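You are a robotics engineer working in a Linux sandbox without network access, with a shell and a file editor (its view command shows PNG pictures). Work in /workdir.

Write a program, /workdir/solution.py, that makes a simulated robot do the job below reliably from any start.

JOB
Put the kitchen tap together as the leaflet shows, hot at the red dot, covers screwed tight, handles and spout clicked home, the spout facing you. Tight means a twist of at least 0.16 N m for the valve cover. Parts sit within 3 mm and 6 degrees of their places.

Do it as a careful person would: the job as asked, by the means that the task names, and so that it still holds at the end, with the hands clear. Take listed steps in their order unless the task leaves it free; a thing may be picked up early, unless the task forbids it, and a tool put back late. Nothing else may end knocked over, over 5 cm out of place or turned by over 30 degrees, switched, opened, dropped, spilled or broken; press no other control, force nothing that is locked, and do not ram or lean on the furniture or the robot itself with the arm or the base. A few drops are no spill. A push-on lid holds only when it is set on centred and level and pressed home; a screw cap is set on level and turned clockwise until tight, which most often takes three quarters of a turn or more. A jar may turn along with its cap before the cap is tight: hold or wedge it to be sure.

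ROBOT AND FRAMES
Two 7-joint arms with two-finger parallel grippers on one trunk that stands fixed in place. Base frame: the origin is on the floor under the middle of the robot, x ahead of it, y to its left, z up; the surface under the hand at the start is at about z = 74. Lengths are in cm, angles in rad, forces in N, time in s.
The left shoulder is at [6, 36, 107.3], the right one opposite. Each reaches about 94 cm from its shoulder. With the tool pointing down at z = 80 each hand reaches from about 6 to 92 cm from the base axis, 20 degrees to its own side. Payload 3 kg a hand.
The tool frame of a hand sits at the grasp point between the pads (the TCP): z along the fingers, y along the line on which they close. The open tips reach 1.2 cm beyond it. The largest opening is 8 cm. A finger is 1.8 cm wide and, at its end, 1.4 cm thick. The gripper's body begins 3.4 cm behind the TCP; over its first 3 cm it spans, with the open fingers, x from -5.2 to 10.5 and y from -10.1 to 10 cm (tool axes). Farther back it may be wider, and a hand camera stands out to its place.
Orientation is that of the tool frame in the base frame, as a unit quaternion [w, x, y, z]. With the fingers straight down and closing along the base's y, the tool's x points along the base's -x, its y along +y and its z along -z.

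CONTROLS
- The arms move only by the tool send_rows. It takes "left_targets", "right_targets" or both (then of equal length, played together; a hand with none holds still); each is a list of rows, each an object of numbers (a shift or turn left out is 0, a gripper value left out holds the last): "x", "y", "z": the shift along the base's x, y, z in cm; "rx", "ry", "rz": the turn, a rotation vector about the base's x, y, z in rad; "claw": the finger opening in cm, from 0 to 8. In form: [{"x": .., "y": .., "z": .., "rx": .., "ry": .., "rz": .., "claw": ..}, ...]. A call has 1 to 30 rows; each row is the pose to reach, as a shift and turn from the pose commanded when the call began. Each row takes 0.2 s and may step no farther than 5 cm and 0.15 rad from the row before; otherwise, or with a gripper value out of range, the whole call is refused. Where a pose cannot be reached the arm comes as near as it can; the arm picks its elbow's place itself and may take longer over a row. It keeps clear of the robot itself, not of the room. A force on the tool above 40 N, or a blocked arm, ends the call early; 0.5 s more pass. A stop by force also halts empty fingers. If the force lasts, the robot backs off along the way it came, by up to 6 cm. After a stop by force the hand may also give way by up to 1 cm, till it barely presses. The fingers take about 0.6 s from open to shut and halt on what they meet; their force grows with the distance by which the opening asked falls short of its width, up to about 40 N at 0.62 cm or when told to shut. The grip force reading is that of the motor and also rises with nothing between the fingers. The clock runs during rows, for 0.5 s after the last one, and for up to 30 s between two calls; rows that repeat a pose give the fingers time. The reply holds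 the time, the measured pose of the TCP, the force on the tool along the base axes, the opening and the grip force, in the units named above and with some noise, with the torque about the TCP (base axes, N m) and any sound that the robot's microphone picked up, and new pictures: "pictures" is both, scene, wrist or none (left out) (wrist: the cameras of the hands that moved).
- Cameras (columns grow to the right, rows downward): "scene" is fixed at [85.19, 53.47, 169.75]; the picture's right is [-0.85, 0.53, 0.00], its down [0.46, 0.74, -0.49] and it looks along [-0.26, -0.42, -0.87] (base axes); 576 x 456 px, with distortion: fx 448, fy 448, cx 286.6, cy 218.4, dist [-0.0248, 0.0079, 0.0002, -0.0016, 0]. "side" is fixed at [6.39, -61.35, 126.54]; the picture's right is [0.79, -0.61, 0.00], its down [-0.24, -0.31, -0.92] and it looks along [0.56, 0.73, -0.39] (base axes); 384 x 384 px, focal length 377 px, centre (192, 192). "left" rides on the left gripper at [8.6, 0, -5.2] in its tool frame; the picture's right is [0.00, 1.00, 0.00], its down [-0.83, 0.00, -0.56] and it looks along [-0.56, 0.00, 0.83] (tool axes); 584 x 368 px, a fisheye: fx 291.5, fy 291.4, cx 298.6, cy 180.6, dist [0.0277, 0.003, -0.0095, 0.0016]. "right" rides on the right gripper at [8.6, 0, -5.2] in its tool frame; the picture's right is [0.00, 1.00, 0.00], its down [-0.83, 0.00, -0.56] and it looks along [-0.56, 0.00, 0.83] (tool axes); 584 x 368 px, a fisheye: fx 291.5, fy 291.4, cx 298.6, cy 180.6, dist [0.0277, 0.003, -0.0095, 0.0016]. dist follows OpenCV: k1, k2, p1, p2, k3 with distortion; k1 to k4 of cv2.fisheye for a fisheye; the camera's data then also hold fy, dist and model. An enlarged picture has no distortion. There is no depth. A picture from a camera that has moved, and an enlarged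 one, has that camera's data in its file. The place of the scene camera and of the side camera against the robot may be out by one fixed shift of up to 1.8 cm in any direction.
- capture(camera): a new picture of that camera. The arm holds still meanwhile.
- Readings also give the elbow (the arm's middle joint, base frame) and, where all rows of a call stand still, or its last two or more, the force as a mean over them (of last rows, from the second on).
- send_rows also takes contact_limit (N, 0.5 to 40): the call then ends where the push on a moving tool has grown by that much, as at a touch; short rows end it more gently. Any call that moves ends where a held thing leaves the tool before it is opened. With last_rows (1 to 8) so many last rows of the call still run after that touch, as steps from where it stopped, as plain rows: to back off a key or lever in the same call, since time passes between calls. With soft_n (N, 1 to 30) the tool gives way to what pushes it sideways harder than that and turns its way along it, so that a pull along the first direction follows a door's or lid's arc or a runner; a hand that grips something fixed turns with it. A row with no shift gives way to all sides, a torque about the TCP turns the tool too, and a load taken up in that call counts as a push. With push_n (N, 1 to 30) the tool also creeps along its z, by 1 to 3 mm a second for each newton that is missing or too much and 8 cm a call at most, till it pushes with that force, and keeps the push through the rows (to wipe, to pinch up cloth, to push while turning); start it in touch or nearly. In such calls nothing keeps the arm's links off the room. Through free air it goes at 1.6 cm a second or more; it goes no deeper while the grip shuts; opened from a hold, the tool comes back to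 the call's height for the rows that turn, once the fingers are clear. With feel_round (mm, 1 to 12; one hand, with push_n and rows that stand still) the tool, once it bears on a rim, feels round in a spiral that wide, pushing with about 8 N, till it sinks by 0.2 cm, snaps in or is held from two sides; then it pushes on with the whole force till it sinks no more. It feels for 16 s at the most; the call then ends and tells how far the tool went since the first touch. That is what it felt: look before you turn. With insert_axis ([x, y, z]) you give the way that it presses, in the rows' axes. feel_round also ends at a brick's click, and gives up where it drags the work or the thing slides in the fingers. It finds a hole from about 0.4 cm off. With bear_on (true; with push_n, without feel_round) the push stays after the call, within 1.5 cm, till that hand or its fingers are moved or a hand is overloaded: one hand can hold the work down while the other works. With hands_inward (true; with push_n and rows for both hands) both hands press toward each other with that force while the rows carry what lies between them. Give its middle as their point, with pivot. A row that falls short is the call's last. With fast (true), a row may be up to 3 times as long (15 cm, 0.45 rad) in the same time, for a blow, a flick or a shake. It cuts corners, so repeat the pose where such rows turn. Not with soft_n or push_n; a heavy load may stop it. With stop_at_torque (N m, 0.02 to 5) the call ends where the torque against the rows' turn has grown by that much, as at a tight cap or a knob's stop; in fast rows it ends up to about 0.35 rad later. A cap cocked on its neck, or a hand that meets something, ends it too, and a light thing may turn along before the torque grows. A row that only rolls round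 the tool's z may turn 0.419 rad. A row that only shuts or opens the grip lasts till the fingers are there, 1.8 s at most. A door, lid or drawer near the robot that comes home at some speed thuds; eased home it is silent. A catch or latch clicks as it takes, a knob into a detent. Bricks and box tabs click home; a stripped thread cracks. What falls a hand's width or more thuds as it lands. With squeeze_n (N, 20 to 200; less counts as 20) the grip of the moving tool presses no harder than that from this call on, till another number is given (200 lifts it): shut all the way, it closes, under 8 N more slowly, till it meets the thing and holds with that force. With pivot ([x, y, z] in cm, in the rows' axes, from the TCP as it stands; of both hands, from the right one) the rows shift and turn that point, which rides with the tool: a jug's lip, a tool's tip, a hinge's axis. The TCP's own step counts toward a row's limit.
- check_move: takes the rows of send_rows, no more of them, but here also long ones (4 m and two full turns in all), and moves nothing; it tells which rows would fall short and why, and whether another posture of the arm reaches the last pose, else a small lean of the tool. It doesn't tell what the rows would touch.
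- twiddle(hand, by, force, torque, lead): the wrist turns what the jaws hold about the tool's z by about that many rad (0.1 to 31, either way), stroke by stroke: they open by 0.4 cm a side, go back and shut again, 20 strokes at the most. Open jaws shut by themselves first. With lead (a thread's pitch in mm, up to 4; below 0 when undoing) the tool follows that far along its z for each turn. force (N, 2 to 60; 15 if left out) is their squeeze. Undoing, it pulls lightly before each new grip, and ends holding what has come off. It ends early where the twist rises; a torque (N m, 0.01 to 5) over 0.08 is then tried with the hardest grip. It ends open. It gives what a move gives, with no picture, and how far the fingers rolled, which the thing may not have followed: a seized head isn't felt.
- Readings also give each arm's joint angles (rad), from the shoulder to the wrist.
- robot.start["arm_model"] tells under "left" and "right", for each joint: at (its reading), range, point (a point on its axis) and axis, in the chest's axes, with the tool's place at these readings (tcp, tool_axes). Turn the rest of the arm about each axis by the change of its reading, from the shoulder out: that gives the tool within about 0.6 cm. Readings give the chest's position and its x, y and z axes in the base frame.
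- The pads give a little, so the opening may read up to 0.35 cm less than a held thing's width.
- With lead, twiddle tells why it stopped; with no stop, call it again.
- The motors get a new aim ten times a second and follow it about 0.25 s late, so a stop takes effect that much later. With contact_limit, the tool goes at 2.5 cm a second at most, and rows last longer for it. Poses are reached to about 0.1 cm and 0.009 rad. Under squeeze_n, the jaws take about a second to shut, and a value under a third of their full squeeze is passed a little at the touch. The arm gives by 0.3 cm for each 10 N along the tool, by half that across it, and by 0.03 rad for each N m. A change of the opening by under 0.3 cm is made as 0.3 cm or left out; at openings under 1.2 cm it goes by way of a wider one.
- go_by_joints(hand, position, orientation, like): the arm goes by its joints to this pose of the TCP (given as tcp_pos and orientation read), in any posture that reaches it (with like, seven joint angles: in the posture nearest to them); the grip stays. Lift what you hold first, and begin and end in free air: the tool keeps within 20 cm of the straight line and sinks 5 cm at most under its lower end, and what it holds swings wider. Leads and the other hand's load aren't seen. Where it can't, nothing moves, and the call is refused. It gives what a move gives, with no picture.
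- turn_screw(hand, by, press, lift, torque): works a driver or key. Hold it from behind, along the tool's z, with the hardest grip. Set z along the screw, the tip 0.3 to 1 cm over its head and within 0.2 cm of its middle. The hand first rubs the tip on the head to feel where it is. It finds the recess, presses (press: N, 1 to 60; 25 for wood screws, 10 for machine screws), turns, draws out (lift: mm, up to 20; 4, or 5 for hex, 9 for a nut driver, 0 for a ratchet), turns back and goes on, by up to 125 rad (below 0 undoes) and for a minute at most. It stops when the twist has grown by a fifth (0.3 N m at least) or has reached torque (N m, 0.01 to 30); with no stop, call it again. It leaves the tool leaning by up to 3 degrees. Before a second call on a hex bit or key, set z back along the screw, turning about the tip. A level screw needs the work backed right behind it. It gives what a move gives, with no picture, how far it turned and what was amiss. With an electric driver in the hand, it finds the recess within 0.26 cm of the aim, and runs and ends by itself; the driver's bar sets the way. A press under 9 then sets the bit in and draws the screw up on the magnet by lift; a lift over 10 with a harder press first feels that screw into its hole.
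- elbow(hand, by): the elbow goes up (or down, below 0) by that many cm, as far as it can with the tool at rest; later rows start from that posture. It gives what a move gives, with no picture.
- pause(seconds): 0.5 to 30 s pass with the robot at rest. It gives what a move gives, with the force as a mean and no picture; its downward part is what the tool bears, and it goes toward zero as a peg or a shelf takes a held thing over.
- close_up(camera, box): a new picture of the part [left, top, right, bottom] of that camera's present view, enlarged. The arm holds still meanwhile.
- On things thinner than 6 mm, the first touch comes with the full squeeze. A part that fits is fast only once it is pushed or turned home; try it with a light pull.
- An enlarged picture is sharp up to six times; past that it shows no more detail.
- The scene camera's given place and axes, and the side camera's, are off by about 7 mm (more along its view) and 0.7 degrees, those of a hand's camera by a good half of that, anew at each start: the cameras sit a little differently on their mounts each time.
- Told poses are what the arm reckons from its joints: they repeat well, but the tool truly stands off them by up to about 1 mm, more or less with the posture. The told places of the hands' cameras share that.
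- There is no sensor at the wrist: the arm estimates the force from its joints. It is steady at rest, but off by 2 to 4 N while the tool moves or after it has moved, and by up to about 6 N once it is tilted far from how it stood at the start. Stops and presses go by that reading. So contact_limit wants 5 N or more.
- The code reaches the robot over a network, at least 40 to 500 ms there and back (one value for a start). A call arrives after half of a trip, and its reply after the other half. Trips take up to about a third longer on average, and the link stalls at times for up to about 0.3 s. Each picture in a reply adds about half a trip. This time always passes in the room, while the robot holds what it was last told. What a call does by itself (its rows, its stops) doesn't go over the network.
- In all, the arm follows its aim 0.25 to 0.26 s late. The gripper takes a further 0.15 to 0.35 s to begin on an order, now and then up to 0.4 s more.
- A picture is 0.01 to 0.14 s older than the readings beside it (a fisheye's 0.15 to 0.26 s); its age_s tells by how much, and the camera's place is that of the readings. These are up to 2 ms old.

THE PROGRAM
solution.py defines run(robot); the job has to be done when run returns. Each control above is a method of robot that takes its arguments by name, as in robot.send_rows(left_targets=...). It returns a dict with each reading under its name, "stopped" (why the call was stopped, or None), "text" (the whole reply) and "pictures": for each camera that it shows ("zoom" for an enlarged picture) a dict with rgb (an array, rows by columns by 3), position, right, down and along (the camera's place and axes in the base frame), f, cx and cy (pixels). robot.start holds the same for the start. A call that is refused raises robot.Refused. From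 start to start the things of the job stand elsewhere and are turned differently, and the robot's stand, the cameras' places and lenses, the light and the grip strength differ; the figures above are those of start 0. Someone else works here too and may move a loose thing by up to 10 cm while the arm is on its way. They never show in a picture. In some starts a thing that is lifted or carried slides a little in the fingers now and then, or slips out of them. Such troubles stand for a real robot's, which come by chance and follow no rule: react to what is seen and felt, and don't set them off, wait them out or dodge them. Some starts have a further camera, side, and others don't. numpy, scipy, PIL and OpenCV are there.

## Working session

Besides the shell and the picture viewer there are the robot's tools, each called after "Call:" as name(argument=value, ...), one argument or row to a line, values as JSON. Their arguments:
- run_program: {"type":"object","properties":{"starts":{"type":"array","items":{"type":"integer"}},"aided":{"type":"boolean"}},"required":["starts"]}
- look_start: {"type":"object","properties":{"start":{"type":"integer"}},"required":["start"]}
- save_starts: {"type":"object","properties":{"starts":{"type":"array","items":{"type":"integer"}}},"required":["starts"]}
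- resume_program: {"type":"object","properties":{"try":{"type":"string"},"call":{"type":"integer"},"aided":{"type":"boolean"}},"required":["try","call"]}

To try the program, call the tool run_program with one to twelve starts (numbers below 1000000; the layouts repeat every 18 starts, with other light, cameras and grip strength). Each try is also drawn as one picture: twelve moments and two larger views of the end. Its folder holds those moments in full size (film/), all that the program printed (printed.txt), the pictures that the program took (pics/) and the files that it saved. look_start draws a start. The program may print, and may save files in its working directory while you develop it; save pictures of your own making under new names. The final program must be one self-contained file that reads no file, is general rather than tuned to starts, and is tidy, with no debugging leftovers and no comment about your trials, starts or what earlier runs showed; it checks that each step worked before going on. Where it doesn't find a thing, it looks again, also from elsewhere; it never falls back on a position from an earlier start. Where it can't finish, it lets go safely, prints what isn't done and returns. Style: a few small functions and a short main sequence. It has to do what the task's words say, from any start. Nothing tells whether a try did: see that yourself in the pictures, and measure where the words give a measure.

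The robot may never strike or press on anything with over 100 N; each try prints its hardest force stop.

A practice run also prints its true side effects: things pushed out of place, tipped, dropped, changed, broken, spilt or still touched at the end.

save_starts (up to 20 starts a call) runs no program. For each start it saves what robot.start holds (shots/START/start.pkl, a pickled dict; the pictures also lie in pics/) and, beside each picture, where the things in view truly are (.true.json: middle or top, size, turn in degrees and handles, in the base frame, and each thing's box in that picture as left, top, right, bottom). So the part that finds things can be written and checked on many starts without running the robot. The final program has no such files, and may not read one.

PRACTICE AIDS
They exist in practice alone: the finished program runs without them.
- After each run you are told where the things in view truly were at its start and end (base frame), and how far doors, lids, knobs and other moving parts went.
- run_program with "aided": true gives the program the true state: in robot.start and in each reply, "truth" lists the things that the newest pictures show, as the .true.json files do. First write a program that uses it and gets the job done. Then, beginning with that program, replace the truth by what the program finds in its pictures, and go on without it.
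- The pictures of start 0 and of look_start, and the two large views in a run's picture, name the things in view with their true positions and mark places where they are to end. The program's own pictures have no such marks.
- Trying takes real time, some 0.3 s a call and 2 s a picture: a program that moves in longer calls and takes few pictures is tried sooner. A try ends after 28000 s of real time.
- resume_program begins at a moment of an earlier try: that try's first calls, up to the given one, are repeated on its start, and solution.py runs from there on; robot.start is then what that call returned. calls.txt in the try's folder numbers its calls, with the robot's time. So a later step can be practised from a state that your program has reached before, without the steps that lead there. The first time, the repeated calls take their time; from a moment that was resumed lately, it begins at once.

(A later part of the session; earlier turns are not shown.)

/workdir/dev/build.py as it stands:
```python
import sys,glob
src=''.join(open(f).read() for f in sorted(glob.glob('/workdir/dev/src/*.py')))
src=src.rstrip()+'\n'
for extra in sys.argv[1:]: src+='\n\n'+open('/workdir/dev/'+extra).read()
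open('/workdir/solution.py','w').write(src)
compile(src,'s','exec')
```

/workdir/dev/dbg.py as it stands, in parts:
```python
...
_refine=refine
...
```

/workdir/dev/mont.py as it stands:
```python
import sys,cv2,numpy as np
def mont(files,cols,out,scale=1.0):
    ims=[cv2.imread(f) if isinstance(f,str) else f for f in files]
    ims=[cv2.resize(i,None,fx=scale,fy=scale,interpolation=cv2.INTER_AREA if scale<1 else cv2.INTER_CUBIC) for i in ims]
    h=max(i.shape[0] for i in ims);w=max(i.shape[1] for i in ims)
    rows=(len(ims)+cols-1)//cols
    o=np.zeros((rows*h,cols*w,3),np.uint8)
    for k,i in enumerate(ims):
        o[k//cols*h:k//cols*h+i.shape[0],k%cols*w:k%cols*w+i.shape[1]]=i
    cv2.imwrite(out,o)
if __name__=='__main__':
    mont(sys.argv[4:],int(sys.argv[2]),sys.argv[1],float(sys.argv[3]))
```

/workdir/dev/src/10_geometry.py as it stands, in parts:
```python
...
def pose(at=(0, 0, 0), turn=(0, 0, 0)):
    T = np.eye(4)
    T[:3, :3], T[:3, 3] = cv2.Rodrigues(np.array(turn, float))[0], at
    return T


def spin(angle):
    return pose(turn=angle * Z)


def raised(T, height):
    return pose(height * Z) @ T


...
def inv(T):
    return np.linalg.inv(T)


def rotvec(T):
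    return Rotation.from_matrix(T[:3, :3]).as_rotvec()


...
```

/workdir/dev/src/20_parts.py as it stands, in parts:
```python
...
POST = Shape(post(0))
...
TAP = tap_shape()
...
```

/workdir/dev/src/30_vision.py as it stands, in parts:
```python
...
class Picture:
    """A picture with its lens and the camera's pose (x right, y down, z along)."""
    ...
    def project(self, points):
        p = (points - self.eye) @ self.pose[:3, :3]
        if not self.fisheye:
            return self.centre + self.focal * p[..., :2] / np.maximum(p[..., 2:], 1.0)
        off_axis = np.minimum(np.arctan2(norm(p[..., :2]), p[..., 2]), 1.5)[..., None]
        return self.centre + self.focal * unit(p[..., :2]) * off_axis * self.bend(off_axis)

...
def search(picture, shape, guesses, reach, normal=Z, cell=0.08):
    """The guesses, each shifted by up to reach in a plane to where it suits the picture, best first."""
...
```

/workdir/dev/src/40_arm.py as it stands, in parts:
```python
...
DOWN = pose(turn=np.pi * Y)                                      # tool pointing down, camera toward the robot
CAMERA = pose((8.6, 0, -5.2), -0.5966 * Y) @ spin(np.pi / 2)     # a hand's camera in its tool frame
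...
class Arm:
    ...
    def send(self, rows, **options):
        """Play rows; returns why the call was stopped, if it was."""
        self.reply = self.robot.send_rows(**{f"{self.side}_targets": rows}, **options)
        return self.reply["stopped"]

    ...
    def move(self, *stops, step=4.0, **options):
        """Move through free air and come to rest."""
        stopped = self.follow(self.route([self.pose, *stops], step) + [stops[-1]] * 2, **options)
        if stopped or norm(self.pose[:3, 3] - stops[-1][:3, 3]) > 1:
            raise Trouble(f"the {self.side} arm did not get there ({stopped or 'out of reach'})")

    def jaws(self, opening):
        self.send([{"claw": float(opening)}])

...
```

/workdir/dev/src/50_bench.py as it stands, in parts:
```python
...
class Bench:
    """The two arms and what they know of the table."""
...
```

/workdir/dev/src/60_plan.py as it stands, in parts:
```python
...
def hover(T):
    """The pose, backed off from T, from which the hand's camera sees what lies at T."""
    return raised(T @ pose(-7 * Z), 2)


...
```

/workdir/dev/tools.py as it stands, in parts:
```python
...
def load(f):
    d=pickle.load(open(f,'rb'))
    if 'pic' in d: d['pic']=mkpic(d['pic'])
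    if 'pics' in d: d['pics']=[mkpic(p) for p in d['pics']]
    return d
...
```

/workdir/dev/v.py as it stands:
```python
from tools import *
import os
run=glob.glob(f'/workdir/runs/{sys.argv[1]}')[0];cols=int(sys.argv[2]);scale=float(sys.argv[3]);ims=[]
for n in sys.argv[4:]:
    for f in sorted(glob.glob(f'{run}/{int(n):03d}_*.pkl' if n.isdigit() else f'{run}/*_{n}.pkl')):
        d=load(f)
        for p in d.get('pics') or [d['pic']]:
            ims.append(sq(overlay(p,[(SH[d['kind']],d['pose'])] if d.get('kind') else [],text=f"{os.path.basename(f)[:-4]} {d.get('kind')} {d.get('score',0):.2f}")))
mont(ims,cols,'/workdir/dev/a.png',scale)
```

```bash
cd /workdir; cat runs/012_start0/printed.txt
```

```text
   outline (6, 13.5) 0.86 [64.4  13.   74.    0.   -0.57]
   outline (7.7, 3) 0.88 [67.2  35.2  74.    0.    0.57]
   outline (14.9, 21) 0.61 [84.4  16.   74.    0.    0.57]
   fit 1 picture_tap TAP 0.84 [64.3  14.15 74.    0.    0.58]
   fit 2 picture_tap TAP 0.47 [64.17 14.06 74.    0.    0.53]
   outline (7.7, 3) 0.88 [68.   35.01 74.    0.   -1.15]
   outline (14.9, 21) 0.61 [84.8  15.99 74.    0.    0.  ]
   recognise 43 True 0.96 ('cover', '', array([54.88, 43.43, 74.  ,  0.  ,  0.03])) cpu 0.5
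   recognise 44 True 0.97 ('valve', 'cold', array([52.11, 29.02, 74.  ,  0.  , 32.94])) cpu 0.3
   recognise 45 True 0.53 ('handle', 'hot', array([45.79,  3.11, 74.  ,  0.  , 44.08])) cpu 0.3
   recognise 46 True 0.89 ('bush', '', array([57.36, 22.61, 74.  ,  0.  , -0.01])) cpu 0.5
   recognise 47 True 0.65 ('handle', 'cold', array([ 50.55, -12.33,  74.  ,   0.  ,  49.91])) cpu 0.4
   recognise 48 True 0.94 ('cover', '', array([71.87, 47.47, 74.  ,  0.  ,  0.06])) cpu 0.3
   recognise 49 True 0.15 ('cover', '', array([62.86, -9.  , 74.  ,  0.  , 16.25])) cpu 0.5
   recognise 50 False 0.28 ('valve', '', array([63.17, -8.06, 74.93, 85.94, -1.54])) cpu 0.9
   recognise 51 True 0 None cpu 0.0
   recognise 52 False 0.65 ('spout', '', array([  62.97,   -6.51,   75.25,   90.  , -176.65])) cpu 0.8
   recognise 53 True 0.91 ('valve', 'hot', array([79.85,  9.37, 74.  ,  0.  , 19.65])) cpu 0.5
PLAN valve hot [79.85  9.37 74.    0.   19.65] ('left', array([79.85,  9.37, 77.5 , -0.03, -0.17,  0.  , -0.18]), array([64.58, 21.51, 85.9 , -0.09, -0.15,  0.  , -0.53])) cpu 0.5
   fit 54 check_place valve 0.91 [79.92  9.43 74.    0.   19.12]
   fit 55 check_place valve 0.84 [79.86  9.4  74.    0.   19.36]
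  picked 2.16 [ 0.61 -0.    3.45] [-0.18  0.   -0.98]
   fit 56 socket_shift POST 1.15 [64.58 21.51 74.    0.   -0.37]
  shift [0. 0. 0.]
   fit 57 check_load valve 0.71 [63.41 22.27 91.41  1.02  0.11]
  load   2.16 [0.72 0.04 3.31] [-0.16 -0.   -0.99]
  # 82 send_rows 132.0 ["STOP stopped in row 12 (left hand): the force on the tool changed by as much as was asked; the commanded pose now lies on the row's line, as far along as the tool got"]
  push 8 left 2.12 off [-0.07  0.03] F [-0.8, 1.3, 1.0] stopped in row 12 (left hand): the force on the tool changed
   fit 58 socket_shift POST 1.18 [64.54 21.53 74.    0.   -0.38]
  shift [-0.04  0.01  0.  ]
   fit 59 check_load valve 0.73 [63.6  22.18 91.28  0.45 -0.75]
  load   2.16 [0.72 0.06 3.31] [-0.15 -0.   -0.99]
  # 89 send_rows 144.9 ["STOP stopped in row 26 (left hand): the force on the tool changed by as much as was asked; the commanded pose now lies on the row's line, as far along as the tool got"]
  push 8 left 0.27 off [-0.13  0.08] F [-4.1, 2.3, 1.1] stopped in row 26 (left hand): the force on the tool changed
   fit 60 height_over_seat valve 0.79 [64.54 21.53 82.56  0.   -1.36]
DONE valve hot False 0.16 148.9
PLAN valve cold [52.11 29.02 74.    0.   32.94] ('left', array([52.11, 29.02, 77.5 , -0.  , -0.  ,  0.  , -1.  ]), array([64.48,  6.51, 85.9 , -0.  ,  0.  ,  0.  , -1.58])) cpu 1.2
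   fit 61 check_place valve 0.99 [52.09 29.01 74.    0.   32.37]
   fit 62 check_place valve 0.92 [52.1  29.03 74.    0.   32.79]
  picked 2.16 [-0.03  0.01  3.51] [-0.01 -0.   -1.  ]
   fit 63 socket_shift POST 1.16 [64.54  6.45 74.    0.   -0.33]
  shift [ 0.06 -0.06  0.  ]
   fit 64 check_load valve 0.78 [64.57  6.71 91.49  0.81 -0.46]
  load   2.16 [0.13 0.04 3.47] [-0.02  0.   -1.  ]
  # 108 send_rows 173.1 ["STOP stopped in row 13 (left hand): the force on the tool changed by as much as was asked; the commanded pose now lies on the row's line, as far along as the tool got"]
  push 8 left 1.89 off [0.03 0.13] F [1.0, 1.3, -1.0] stopped in row 13 (left hand): the force on the tool changed
   fit 65 socket_shift POST 1.17 [64.58  6.52 74.    0.    0.39]
  shift [0.1  0.01 0.  ]
   fit 66 check_load valve 0.77 [64.45  6.55 91.39  0.73 -0.98]
  load   2.16 [0.11 0.07 3.47] [-0.01  0.   -1.  ]
  # 115 send_rows 186.6 ["STOP stopped in row 30 (left hand): the force on the tool changed by as much as was asked; the commanded pose now lies on the row's line, as far along as the tool got"]
  push 8 left 0.09 off [0.03 0.06] F [0.2, 0.9, 0.8] stopped in row 30 (left hand): the force on the tool changed
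   fit 67 height_over_seat valve 0.87 [64.58  6.54 82.59  0.    0.68]
DONE valve cold False 0.19 190.2
PLAN cover  [54.88 43.43 74.    0.    0.03] ('left', array([54.88, 43.43, 76.  , -0.  , -0.  ,  0.  , -0.52]), array([64.58, 21.51, 85.8 , -0.  , -0.  ,  0.  , -1.05])) cpu 2.5
   fit 68 check_place cover 1.05 [54.78 43.4  74.    0.    0.04]
   fit 69 check_place cover 1.0 [54.79 43.39 74.    0.    0.03]
  picked 3.8 [0.   0.   1.96] [ 0.01 -0.   -1.  ]
   fit 70 socket_shift valve 0.59 [64.63 21.48 82.4   0.   -1.31]
  shift [ 0.06 -0.04  0.  ]
   fit 71 check_load cover 0.93 [ 64.7   21.57  92.85   0.28 -30.32]
  load   3.8 [0.07 0.06 1.99] [ 0.01 -0.   -1.  ]
  # 134 send_rows 219.4 ["STOP stopped in row 27 (left hand): the force on the tool changed by as much as was asked; the commanded pose now lies on the row's line, as far along as the tool got"]
  push 8 left 0.79 off [ 0.02 -0.04] F [0.2, -0.6, 0.4] stopped in row 27 (left hand): the force on the tool changed
  upright left [64.58 21.51 86.25 -0.   -0.    0.   -1.05] cpu 0.2
  # 142 twiddle 298.1 ['fingers rolled: 18.85', 'strokes: 7']
  # 143 twiddle 320.7 ['fingers rolled: 0.035', 'strokes: 2', 'stopped: the twist at the wrist rose to the torque asked for', 'STOP the twist at the wrist rose to the torque asked for']
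   fit 72 height_over_seat cover 0.81 [ 64.57  21.52  83.8    0.   -30.42]
DONE cover hot False 0.0 323.6
   recognise 73 True 0 None cpu 0.4
   recognise 74 False 0 None cpu 0.7
   recognise 75 True 0.03 ('valve', 'cold', array([58.72, -1.93, 74.  ,  0.  , 48.58])) cpu 0.4
   recognise 76 False 0.0 ('valve', '', array([ 59.68,  -2.72,  75.69, 103.13, -67.68])) cpu 0.9
   recognise 77 True 0.93 ('cover', '', array([71.72, 47.58, 74.  ,  0.  , -0.02])) cpu 0.4
   recognise 78 True 0 None cpu 0.5
   recognise 79 False 0 None cpu 1.0
PLAN cover  [71.72 47.58 74.    0.   -0.02] ('left', array([71.72, 47.58, 76.  , -0.  , -0.  ,  0.  , -0.52]), array([64.48,  6.51, 85.8 , -0.  , -0.  ,  0.  , -1.32])) cpu 2.8
   recognise 80 True 0.02 ('cover', '', array([73.08, 57.99, 74.  ,  0.  ,  0.  ])) cpu 0.3
   recognise 81 False 0.02 ('cover', '', array([ 74.11,  58.08,  75.87,  90.  , -75.  ])) cpu 0.8
   fit 82 check_place cover 0.97 [71.73 47.52 74.    0.    0.01]
   fit 83 check_place cover 0.03 [72.3  48.44 74.    0.    0.01]
the cover is not where it was
   recognise 84 True 0 None cpu 0.4
   recognise 85 False 0 None cpu 0.8
   recognise 86 True 0.03 ('valve', 'cold', array([58.69, -2.  , 74.  ,  0.  , -3.29])) cpu 0.5
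   recognise 87 False 0.01 ('valve', '', array([ 60.93,  -3.72,  74.93,  85.94, -91.73])) cpu 1.1
   recognise 88 True 0.95 ('cover', '', array([68.91, 53.93, 74.  ,  0.  ,  0.02])) cpu 0.5
   recognise 89 True 0 None cpu 0.6
   recognise 90 False 0 None cpu 1.1
PLAN cover  [68.91 53.93 74.    0.    0.02] ('left', array([68.91, 53.93, 76.  , -0.  , -0.  ,  0.  , -0.52]), array([64.48,  6.51, 85.8 , -0.  , -0.  ,  0.  , -1.32])) cpu 2.6
   fit 91 check_place cover 1.01 [68.87 53.86 74.    0.    0.02]
   fit 92 check_place cover 1.05 [68.85 53.84 74.    0.    0.15]
  picked 3.8 [0.05 0.   1.96] [ 0.01 -0.   -1.  ]
   fit 93 socket_shift valve 0.75 [64.57  6.44 82.4   0.    1.33]
  shift [ 0.1  -0.08  0.  ]
   fit 94 check_load cover 1.0 [ 64.49   6.53  92.79   0.38 -45.29]
  load   3.8 [0.1  0.05 1.94] [ 0.   -0.01 -1.  ]
  # 216 send_rows 435.8 ["STOP stopped in row 28 (left hand): the force on the tool changed by as much as was asked; the commanded pose now lies on the row's line, as far along as the tool got"]
  push 8 left 0.79 off [ 0.03 -0.02] F [0.3, 0.2, 0.7] stopped in row 28 (left hand): the force on the tool changed
  upright left [64.48  6.51 86.25 -0.   -0.    0.   -1.22] cpu 0.4
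  # 224 twiddle 516.6 ['fingers rolled: 18.675', 'strokes: 7']
  # 225 twiddle 546.5 ['fingers rolled: 1.588', 'strokes: 3', 'stopped: the twist at the wrist rose to the torque asked for', 'STOP the twist at the wrist rose to the torque asked for']
   fit 95 height_over_seat cover 0.77 [ 64.56   6.47  83.81   0.   -44.97]
DONE cover cold False 0.01 549.8
PLAN handle hot [45.79  3.11 74.    0.   44.08] ('left', array([45.79,  3.11, 76.4 , -0.  ,  0.  ,  0.  , -1.59]), array([64.58, 21.51, 89.4 , -0.  , -0.  ,  0.  , -0.79])) cpu 0.6
   fit 96 check_place handle 0.61 [45.92  3.05 74.    0.   43.96]
   fit 97 check_place handle 0.59 [45.91  3.08 74.    0.   44.38]
  picked 2.68 [-0.03  0.    2.41] [ 0. -0. -1.]
   fit 98 socket_shift STEM 1.1 [64.61 21.51 82.4   0.   -0.37]
  shift [ 0.03 -0.01  0.  ]
   fit 99 check_load handle 0.42 [64.68 21.58 96.    2.1  89.4 ]
  load   2.68 [-0.06  0.02  2.39] [ 0.04 -0.   -1.  ]
  # 244 send_rows 578.0 ["STOP stopped in row 27 (left hand): the force on the tool changed by as much as was asked; the commanded pose now lies on the row's line, as far along as the tool got"]
  push 8 left 0.18 off [ 0.04 -0.03] F [0.2, -0.7, 2.9] stopped in row 27 (left hand): the force on the tool changed
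  # 245 send_rows 582.2 ['heard: snap', "STOP stopped in row 18 (left hand): the force on the tool changed by as much as was asked; the commanded pose now lies on the row's line, as far along as the tool got"]
  push 30 left 0.03 off [-0.04 -0.01] F [0.9, -1.2, 2.0] stopped in row 18 (left hand): the force on the tool changed
   fit 100 height_over_seat handle 0.78 [64.58 21.56 86.97  0.   90.01]
DONE handle hot True -0.03 585.8
PLAN handle cold [ 50.55 -12.33  74.     0.    49.91] ('left', array([ 50.55, -12.33,  76.4 ,  -0.  ,  -0.  ,   0.  ,  -1.49]), array([64.48,  6.51, 89.4 , -0.  , -0.  ,  0.  , -0.79])) cpu 0.7
   fit 101 check_place handle 0.55 [ 50.82 -12.55  74.     0.    51.98]
   fit 102 check_place handle 0.49 [ 50.81 -12.5   74.     0.    52.2 ]
  picked 2.68 [0.03 0.01 2.37] [-0. -0. -1.]
   fit 103 socket_shift STEM 1.09 [64.6   6.4  82.4   0.   -0.37]
  shift [ 0.12 -0.11  0.  ]
   fit 104 check_load handle 0.44 [64.53  6.52 96.04  0.58 89.75]
  load   2.68 [-0.03  0.02  2.33] [ 0.01 -0.   -1.  ]
  # 264 send_rows 614.1 ["STOP stopped in row 29 (left hand): the force on the tool changed by as much as was asked; the commanded pose now lies on the row's line, as far along as the tool got"]
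  push 8 left 0.15 off [0.   0.05] F [-0.1, -0.4, 1.6] stopped in row 29 (left hand): the force on the tool changed
  # 265 send_rows 618.5 ['heard: snap', "STOP stopped in row 19 (left hand): the force on the tool changed by as much as was asked; the commanded pose now lies on the row's line, as far along as the tool got"]
  push 30 left 0.03 off [-0.02 -0.03] F [0.1, 0.4, 1.0] stopped in row 19 (left hand): the force on the tool changed
   fit 105 height_over_seat handle 0.76 [64.55  6.54 87.06  0.   89.04]
DONE handle cold True 0.06 622.1
PLAN bush  [57.36 22.61 74.    0.   -0.01] None cpu 3.7
Not done: no plan
cpu 50
```

```bash
cd /workdir/dev; python3 v.py 012_start0 3 1 62 63 64 67 99 100
```

```text
(no output)
```

View /workdir/dev/a.png

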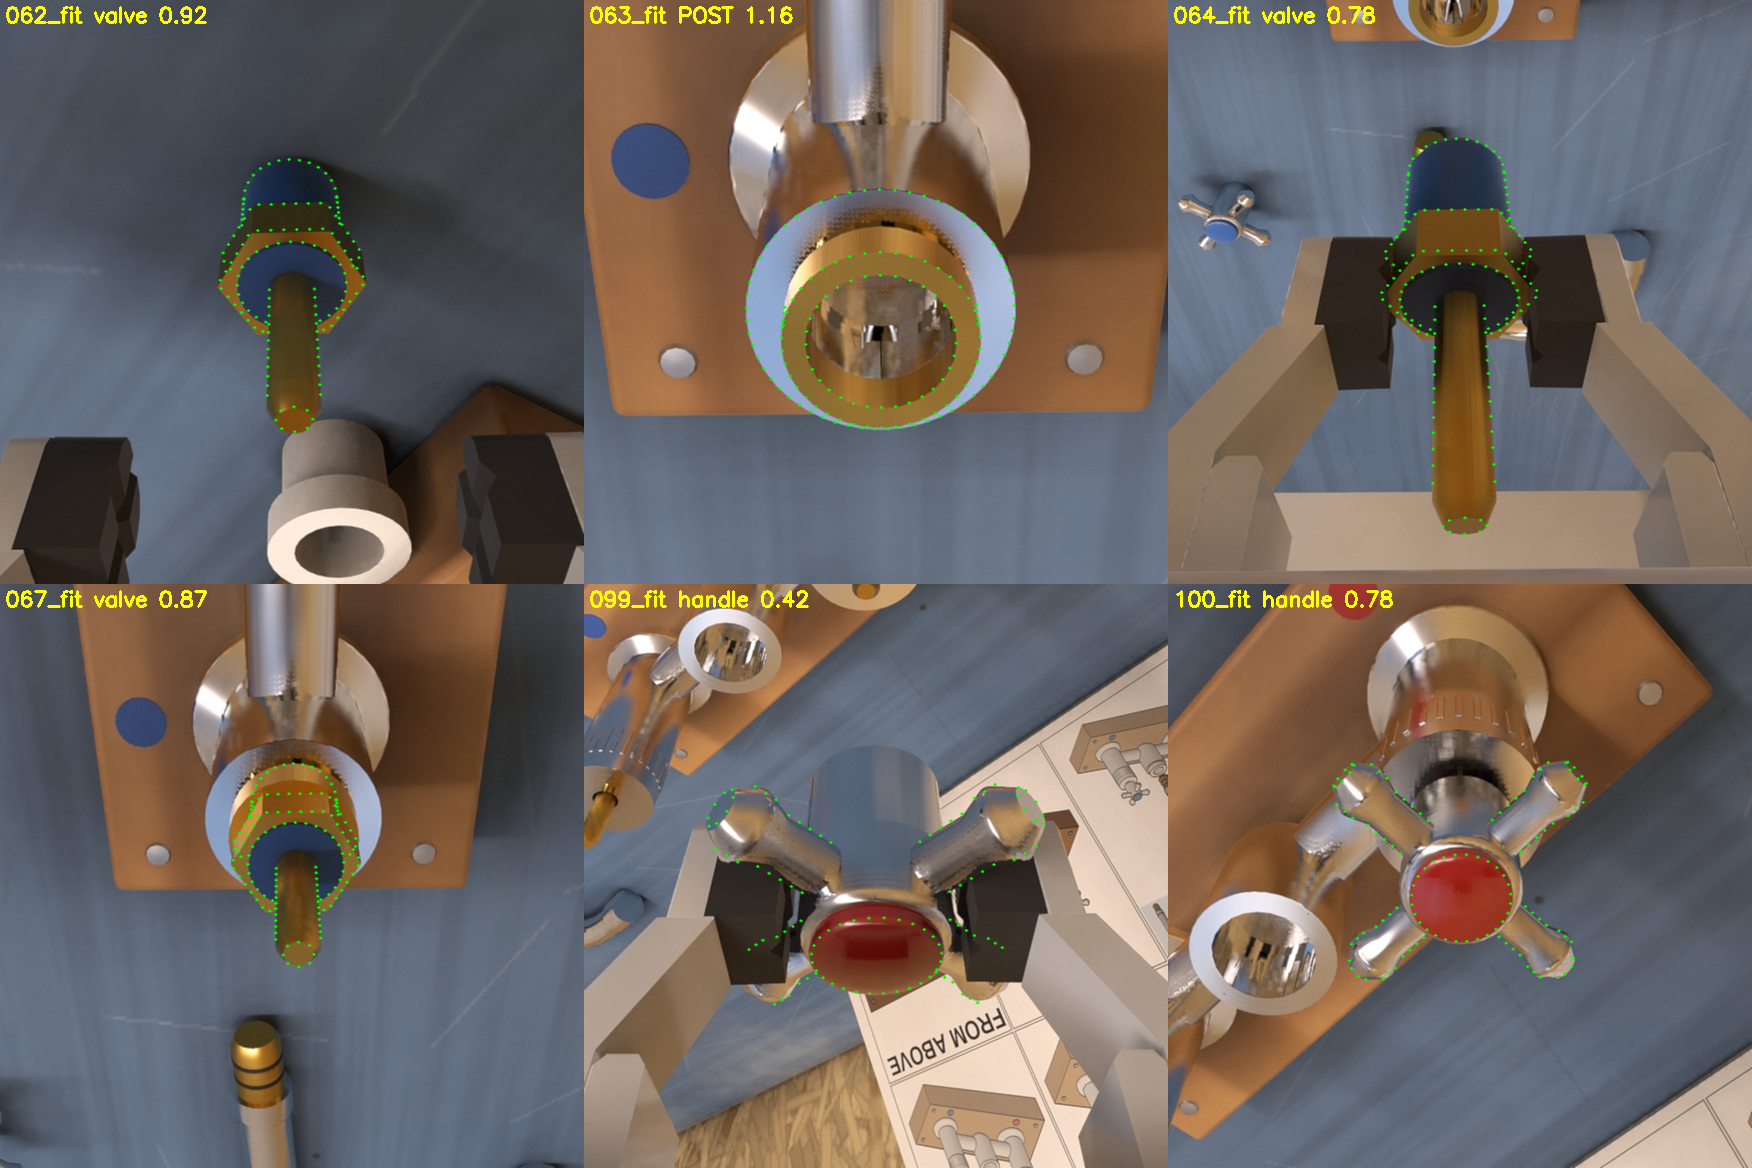

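```bash
cd /workdir/dev; cat > m_settle.py <<'E'
def run(robot):
    np.set_printoptions(precision=3)
    b=Bench(robot);b.fixed[TAP]=pose((64.53,14,74));arm=b.arms[0]
    goal=hover(pose((64.53,6.5,85.9))@spin(-1.58)@DOWN);arm.jaws(2.2)
    for frm,step in ((pose((-12,22,0))@goal@spin(.5),4),(raised(goal,-5),4),(raised(goal,-5),1),(pose((5,-4,5))@goal,4)):
        arm.move(frm);arm.move(goal,step=step);print('goal',goal[:3,3],'got',arm.pose[:3,3],rotvec(arm.pose@inv(goal)),arm.reply['time_s'])
        for i in range(4):
            view=Picture(arm.lens);view.pose=arm.pose@CAMERA;c=view.project(np.array([64.53,6.5,84]))
            r=robot.close_up(camera='left',box=[int(c[0]-60),int(c[1]-60),int(c[0]+60),int(c[1]+60)]);p=Picture(r['pictures']['zoom'],pose((-.06,.24,-.07),(-.0015,-.0012,.0105)))
            T=search(p,POST,[pose((64.53,6.5,74))],.5)[0];s,T=_refine([p],POST,T,(.1,.1,0,0,0,0))
            print('  t',r.get('time_s'),r.get('left_tcp_pos'),r.get('left_orientation'),(p.told@inv(CAMERA))[:3,3],r['pictures']['zoom'].get('age_s'),round(s,2),T[:2,3])
            robot.pause(seconds=.5)
    for d in ((.1,0,0),(.1,0,0),(-.1,0,0),(-.1,0,0),(0,.1,0),(0,.1,0),(0,-.1,0),(0,-.1,0),(0,0,-1),(0,0,-1),(0,0,-1)):
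        p=arm.pose[:3,3];arm.send([dict(zip('xyz',d))]*3);print(d,arm.pose[:3,3]-p)
E
python3 build.py dbg.py m_settle.py
```

```text
(no output)
```

Call:
run_program(
  starts=[0],
)

```text
start 0: the program ran to its end; ended at 53 s after 52 calls; force stops 0; side effects: none; picture: runs/013_start0/film.png
truly, at the start (base frame, cm): hot tap valve middle [79.9, 9.4, 77.0], turned 50.0 degrees; cold tap valve middle [52.1, 29.0, 77.0], turned -117.0 degrees; spout bush middle [57.3, 22.6, 75.4], turned -11.0 degrees; valve cover middle [71.6, 47.5, 75.3], turned -61.0 degrees; hot tap handle middle [45.9, 3.0, 75.6], turned 135.0 degrees; valve cover middle [54.7, 43.4, 75.3], turned -149.0 degrees; cold tap handle middle [50.8, -12.5, 75.6], turned -40.0 degrees; tap spout middle [69.8, -16.6, 75.2], turned -122.0 degrees
truly, at the end (base frame, cm): hot tap valve middle [79.9, 9.4, 77.0], turned 50.0 degrees; cold tap valve middle [52.1, 29.0, 77.0], turned -117.0 degrees; spout bush middle [57.3, 22.6, 75.4], turned -11.0 degrees; valve cover middle [71.6, 47.5, 75.3], turned -61.0 degrees; hot tap handle middle [45.9, 3.0, 75.6], turned 135.0 degrees; valve cover middle [54.7, 43.4, 75.3], turned -149.0 degrees; cold tap handle middle [50.8, -12.5, 75.6], turned -40.0 degrees; tap spout middle [69.8, -16.6, 75.2], turned -122.0 degrees; tap leaflet middle [94.4, 16.0, 87.3], turned -90.0 degrees
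goal [64.53  6.5  94.9 ] got [64.57  6.45 94.92] [-0.    -0.003  0.004] 8.2
  t None None None [64.627  6.472 94.937] 0.237 1.16 [64.567  6.459]
  t None None None [64.622  6.482 94.928] 0.212 1.16 [64.558  6.475]
  t None None None [64.613  6.482 94.928] 0.209 1.16 [64.548  6.475]
  t None None None [64.613  6.482 94.928] 0.22 1.16 [64.548  6.476]
goal [64.53  6.5  94.9 ] got [64.51  6.49 94.91] [ 0.    -0.    -0.005] 16.4
  t None None None [64.59   6.525 94.913] 0.226 1.18 [64.582  6.503]
  t None None None [64.59   6.516 94.903] 0.227 1.18 [64.585  6.503]
  t None None None [64.59   6.516 94.903] 0.238 1.18 [64.584  6.503]
  t None None None [64.59   6.515 94.903] 0.229 1.18 [64.584  6.503]
goal [64.53  6.5  94.9 ] got [64.57  6.47 94.89] [ 0.001  0.004 -0.005] 25.4
  t None None None [64.64   6.514 94.884] 0.217 1.18 [64.552  6.51 ]
  t None None None [64.64   6.525 94.883] 0.228 1.16 [64.553  6.519]
  t None None None [64.64   6.515 94.873] 0.225 1.15 [64.554  6.515]
  t None None None [64.64   6.525 94.883] 0.226 1.16 [64.553  6.519]
goal [64.53  6.5  94.9 ] got [64.46  6.43 94.95] [ 0.    -0.    -0.005] 34.0
  t None None None [64.535  6.48  94.972] 0.214 1.19 [64.559  6.5  ]
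  t None None None [64.536  6.47  94.962] 0.228 1.18 [64.56   6.507]
  t None None None [64.536  6.47  94.962] 0.208 1.18 [64.56   6.508]
  t None None None [64.536  6.47  94.962] 0.222 1.18 [64.56   6.508]
(0.1, 0, 0) [ 0.16  0.03 -0.02]
(0.1, 0, 0) [ 0.06 -0.07  0.03]
(-0.1, 0, 0) [-0.05  0.03 -0.02]
(-0.1, 0, 0) [-0.08  0.08  0.01]
(0, 0.1, 0) [0. 0. 0.]
(0, 0.1, 0) [-0.03  0.13 -0.02]
(0, -0.1, 0) [ 0.03 -0.14  0.01]
(0, -0.1, 0) [0. 0. 0.]
(0, 0, -1) [ 0.02 -0.02 -0.98]
(0, 0, -1) [-0.01  0.01 -0.99]
(0, 0, -1) [ 0.   -0.02 -1.02]
```

```bash
cd /workdir; cat runs/013_start0/printed.txt
```

```text
goal [64.53  6.5  94.9 ] got [64.57  6.45 94.92] [-0.    -0.003  0.004] 8.2
  t None None None [64.627  6.472 94.937] 0.237 1.16 [64.567  6.459]
  t None None None [64.622  6.482 94.928] 0.212 1.16 [64.558  6.475]
  t None None None [64.613  6.482 94.928] 0.209 1.16 [64.548  6.475]
  t None None None [64.613  6.482 94.928] 0.22 1.16 [64.548  6.476]
goal [64.53  6.5  94.9 ] got [64.51  6.49 94.91] [ 0.    -0.    -0.005] 16.4
  t None None None [64.59   6.525 94.913] 0.226 1.18 [64.582  6.503]
  t None None None [64.59   6.516 94.903] 0.227 1.18 [64.585  6.503]
  t None None None [64.59   6.516 94.903] 0.238 1.18 [64.584  6.503]
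  t None None None [64.59   6.515 94.903] 0.229 1.18 [64.584  6.503]
goal [64.53  6.5  94.9 ] got [64.57  6.47 94.89] [ 0.001  0.004 -0.005] 25.4
  t None None None [64.64   6.514 94.884] 0.217 1.18 [64.552  6.51 ]
  t None None None [64.64   6.525 94.883] 0.228 1.16 [64.553  6.519]
  t None None None [64.64   6.515 94.873] 0.225 1.15 [64.554  6.515]
  t None None None [64.64   6.525 94.883] 0.226 1.16 [64.553  6.519]
goal [64.53  6.5  94.9 ] got [64.46  6.43 94.95] [ 0.    -0.    -0.005] 34.0
  t None None None [64.535  6.48  94.972] 0.214 1.19 [64.559  6.5  ]
  t None None None [64.536  6.47  94.962] 0.228 1.18 [64.56   6.507]
  t None None None [64.536  6.47  94.962] 0.208 1.18 [64.56   6.508]
  t None None None [64.536  6.47  94.962] 0.222 1.18 [64.56   6.508]
(0.1, 0, 0) [ 0.16  0.03 -0.02]
(0.1, 0, 0) [ 0.06 -0.07  0.03]
(-0.1, 0, 0) [-0.05  0.03 -0.02]
(-0.1, 0, 0) [-0.08  0.08  0.01]
(0, 0.1, 0) [0. 0. 0.]
(0, 0.1, 0) [-0.03  0.13 -0.02]
(0, -0.1, 0) [ 0.03 -0.14  0.01]
(0, -0.1, 0) [0. 0. 0.]
(0, 0, -1) [ 0.02 -0.02 -0.98]
(0, 0, -1) [-0.01  0.01 -0.99]
(0, 0, -1) [ 0.   -0.02 -1.02]
```

```bash
cd /workdir/dev; cat > t3.py <<'E'
from tools import *
for f in sorted(glob.glob('/workdir/runs/00[3589]_start0/*.pkl')):
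    d=pickle.load(open(f,'rb'))
    if 'tcp' not in d: continue
    T=pose(d['tcp']);T[:3,:3]=d['R'];p=Picture(d);E=p.told@inv(CAMERA)
    print(f[14:].ljust(32),np.round(T[:3,3],1),np.round(rotvec(T@DOWN),2),'base',E[:3,3]-T[:3,3],'tool',(inv(T)@E)[:3,3],rotvec(inv(T)@E)*100)
E
python3 t3.py | head -60
```

```text
003_start0/bush0.pkl             [52.4 22.6 90. ] [-0. -0. -0.] base [ 0.02  -0.016  0.031] tool [-0.02  -0.016 -0.031] [-0.044 -0.008  0.033]
003_start0/bush1.pkl             [61.6 22.7 86.3] [0.  0.6 0. ] base [ 0.025 -0.033 -0.033] tool [-0.039 -0.033  0.013] [-0.091 -0.03  -0.026]
003_start0/cover0.pkl            [49.8 43.4 90. ] [ 0. -0. -0.] base [ 0.057 -0.011  0.018] tool [-0.057 -0.011 -0.018] [-0.061  0.075 -0.029]
003_start0/cover1.pkl            [58.9 43.3 86.1] [-0.01  0.6   0.  ] base [0.051 0.01  0.046] tool [-0.017  0.01  -0.067] [-0.18   0.01  -0.028]
003_start0/handle0.pkl           [ 48.2 -12.5  86.9] [ 0. -0.  0.] base [0.002 0.003 0.002] tool [-0.002  0.003 -0.002] [ 0.    -0.031 -0.038]
003_start0/handle1.pkl           [ 55.  -12.5  84.4] [0.  0.6 0. ] base [-0.044 -0.033  0.021] tool [ 0.048 -0.033  0.008] [ 0.064 -0.023 -0.005]
003_start0/mid0.pkl              [64.2 14.  98.7] [ 0. -0.  0.] base [-0.024  0.002  0.037] tool [ 0.024  0.002 -0.037] [0.012 0.089 0.026]
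003_start0/mid1.pkl              [71.7 14.  95.4] [0.  0.5 0. ] base [0.026 0.02  0.059] tool [ 0.006  0.02  -0.064] [ 0.063 -0.016  0.059]
003_start0/post0.pkl             [64.1 22.1 98.6] [0.   0.01 0.  ] base [0.058 0.009 0.02 ] tool [-0.057  0.008 -0.021] [0.023 0.013 0.061]
003_start0/post1.pkl             [72.6 22.  95.1] [0.   0.56 0.  ] base [0.041 0.017 0.064] tool [-0.001  0.017 -0.077] [-0.072 -0.098 -0.035]
003_start0/spout.pkl             [70.1 -8.3 86.5] [0.   0.53 0.  ] base [-0.016  0.034  0.026] tool [ 0.027  0.034 -0.015] [-0.064  0.007 -0.011]
003_start0/tip0.pkl              [63.3 -6.  86.5] [ 0. -0. -0.] base [0.045 0.02  0.016] tool [-0.045  0.02  -0.016] [-0.142 -0.102 -0.029]
003_start0/tip1.pkl              [69.4 -6.  84.1] [-0.01  0.52  0.  ] base [-0.01   0.005 -0.029] tool [-0.006  0.005  0.03 ] [-0.023 -0.108  0.008]
003_start0/valve0.pkl            [47.3 29.  91.7] [-0.    0.01 -0.  ] base [0.029 0.014 0.04 ] tool [-0.029  0.014 -0.04 ] [-0.149 -0.017 -0.008]
003_start0/valve1.pkl            [56.3 29.  87.9] [0.01 0.6  0.  ] base [ 0.023 -0.015 -0.023] tool [-0.031 -0.015  0.006] [-0.231  0.018  0.007]
005_start0/c1_done.pkl           [64.5  6.5 94.1] [ 0.   -0.01 -2.3 ] base [ 0.077  0.026 -0.007] tool [0.071 0.04  0.007] [ 0.153 -0.06   0.083]
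005_start0/c1_held.pkl           [54.7 43.4 96. ] [-0. -0. -0.] base [0.045 0.015 0.013] tool [-0.045  0.015 -0.013] [-0.123 -0.069 -0.152]
005_start0/c1_in.pkl             [64.6  6.5 86.6] [0. 0. 0.] base [0.018 0.003 0.017] tool [-0.018  0.003 -0.017] [ 0.008 -0.164  0.019]
005_start0/c2_done.pkl           [64.5 21.4 94. ] [-0.01 -0.    2.78] base [ 0.103 -0.064  0.024] tool [ 0.12   0.024 -0.023] [ 0.113 -0.053  0.076]
005_start0/c2_held.pkl           [71.5 47.5 95.9] [-0. -0.  0.] base [0.012 0.002 0.044] tool [-0.012  0.002 -0.044] [-0.123 -0.044  0.041]
005_start0/c2_in.pkl             [64.4 21.5 86.2] [-0.    0.01 -0.  ] base [ 0.038  0.006 -0.002] tool [-0.038  0.006  0.001] [ 0.021  0.005 -0.051]
005_start0/cold_above.pkl        [64.6  6.5 91. ] [-0.    0.01 -0.01] base [ 0.003  0.001 -0.003] tool [-0.003  0.001  0.003] [-0.101 -0.095 -0.058]
005_start0/cold_done.pkl         [64.6  6.5 92.9] [-0.   -0.01 -0.01] base [0.009 0.01  0.048] tool [-0.01   0.01  -0.048] [-0.049  0.037 -0.07 ]
005_start0/cold_held.pkl         [52.1 29.  95.5] [ 0.   -0.    0.05] base [0.042 0.017 0.014] tool [-0.043  0.015 -0.014] [-0.109 -0.079  0.039]
005_start0/cold_in.pkl           [64.6  6.4 87. ] [-0.    0.01 -0.01] base [0.055 0.023 0.   ] tool [-0.055  0.023 -0.001] [-0.085 -0.131 -0.09 ]
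005_start0/hot_above.pkl         [64.4 21.5 91. ] [-0. -0. -0.] base [0.04  0.02  0.014] tool [-0.04   0.02  -0.014] [-0.007  0.003 -0.059]
005_start0/hot_done.pkl          [64.4 21.6 92.8] [-0.01 -0.   -0.  ] base [ 0.02  -0.011  0.009] tool [-0.02  -0.011 -0.009] [-0.201  0.006  0.032]
005_start0/hot_held.pkl          [79.9  9.4 95.4] [ 0.   -0.01 -0.17] base [ 0.029 -0.031 -0.004] tool [-0.034 -0.026  0.005] [-0.061  0.097  0.085]
005_start0/hot_in.pkl            [64.5 21.5 87. ] [-0. -0. -0.] base [0.002 0.013 0.027] tool [-0.002  0.013 -0.027] [-0.041 -0.033 -0.071]
008_start0/bush_done.pkl         [64.6 14.  96.1] [-0.19 -0.32 -1.08] base [ 0.032  0.006 -0.033] tool [0.002 0.031 0.034] [ 0.053 -0.02   0.07 ]
008_start0/bush_held.pkl         [54.3 22.6 97. ] [-0.   -0.35  0.  ] base [ 0.051 -0.041  0.032] tool [-0.059 -0.041 -0.013] [-0.14  -0.01   0.043]
008_start0/bush_in.pkl           [64.6 14.  86.4] [-0.19 -0.31 -1.09] base [0.068 0.04  0.016] tool [-0.001  0.079 -0.017] [-0.137  0.004  0.049]
008_start0/cold_done.pkl         [64.7  6.5 96.8] [-0.01  0.01 -0.79] base [-0.007  0.     0.007] tool [ 0.006 -0.005 -0.007] [-0.136 -0.057  0.097]
008_start0/cold_held.pkl         [ 50.8 -12.5  97.4] [-0.01 -0.    0.09] base [ 0.009 -0.003  0.002] tool [-0.009 -0.004 -0.002] [-0.237 -0.002  0.127]
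008_start0/cold_in.pkl           [64.6  6.5 89.5] [-0.   -0.   -0.79] base [0.026 0.016 0.011] tool [-0.007  0.029 -0.011] [-0.09  -0.087  0.092]
008_start0/hot_done.pkl          [64.6 21.5 96.8] [ 0.    0.   -0.79] base [0.021 0.021 0.003] tool [ 0.     0.03  -0.003] [-0.134  0.044  0.088]
008_start0/hot_held.pkl          [45.9  3.  97.5] [0.   0.01 0.  ] base [ 0.058  0.004 -0.003] tool [-0.059  0.003  0.002] [-0.01   0.01   0.027]
008_start0/hot_in.pkl            [64.6 21.5 89.5] [-0.    0.   -0.79] base [0.028 0.011 0.012] tool [-0.012  0.027 -0.012] [-0.173  0.023 -0.085]
008_start0/rboard0.pkl           [ 49.5  10.1 108.6] [ 0. -0.  0.] base [ 0.02   0.002 -0.009] tool [-0.02   0.002  0.009] [ 0.009 -0.008 -0.03 ]
008_start0/rboard1.pkl           [ 61.9  10.  102.1] [0.  0.3 0. ] base [-0.007 -0.    -0.017] tool [ 0.002 -0.     0.018] [-0.11  -0.088  0.079]
008_start0/rboard2.pkl           [ 64.1   4.7 102.6] [-0.15  0.16  1.49] base [ 0.032 -0.046 -0.016] tool [ 0.039 -0.035  0.025] [-0.087 -0.104 -0.026]
008_start0/rboard3.pkl           [ 57.   15.2 104.6] [ 0.03  0.09 -0.6 ] base [-0.012  0.017 -0.004] tool [0.019 0.007 0.006] [0.146 0.095 0.029]
008_start0/spout0.pkl            [ 56.9 -16.6  98.8] [-0.01  0.    0.  ] base [-0.021  0.013 -0.019] tool [0.021 0.013 0.019] [-0.18   0.013  0.023]
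008_start0/spout1.pkl            [ 66.5 -16.6  94.2] [ 0.   0.3 -0. ] base [0.    0.008 0.013] tool [ 0.004  0.008 -0.012] [-0.045  0.018  0.016]
008_start0/spout2.pkl            [ 67.7 -20.   94. ] [-0.15  0.16  1.5 ] base [ 0.032 -0.046  0.01 ] tool [ 0.045 -0.035 -0.001] [-0.121 -0.207  0.047]
008_start0/tip0.pkl              [ 56.9 -16.6  98.8] [-0.01  0.    0.  ] base [-0.021  0.023 -0.019] tool [0.021 0.023 0.019] [-0.18   0.013  0.023]
008_start0/tip1.pkl              [ 66.5 -16.6  94.2] [ 0.   0.3 -0. ] base [-0.01   0.009  0.013] tool [ 0.013  0.009 -0.009] [-0.049  0.018  0.013]
008_start0/tip2.pkl              [ 67.7 -20.   94. ] [-0.15  0.16  1.5 ] base [ 0.032 -0.046  0.01 ] tool [ 0.045 -0.035 -0.001] [-0.121 -0.205  0.047]
009_start0/bush_done.pkl         [64.5 14.  96.5] [ 0.  -0.  -1.1] base [0.036 0.011 0.061] tool [-0.006  0.037 -0.061] [ 0.018 -0.239  0.203]
009_start0/gap0.pkl              [ 51.1  21.3 104.6] [-0.06 -0.29 -0.51] base [0.05  0.062 0.004] tool [-0.014  0.078  0.001] [-0.064 -0.209 -0.127]
009_start0/gap1.pkl              [ 51.1  21.3 104.6] [-0.06 -0.29 -0.51] base [0.051 0.053 0.007] tool [-0.02   0.071 -0.   ] [-0.01  -0.235 -0.178]
```

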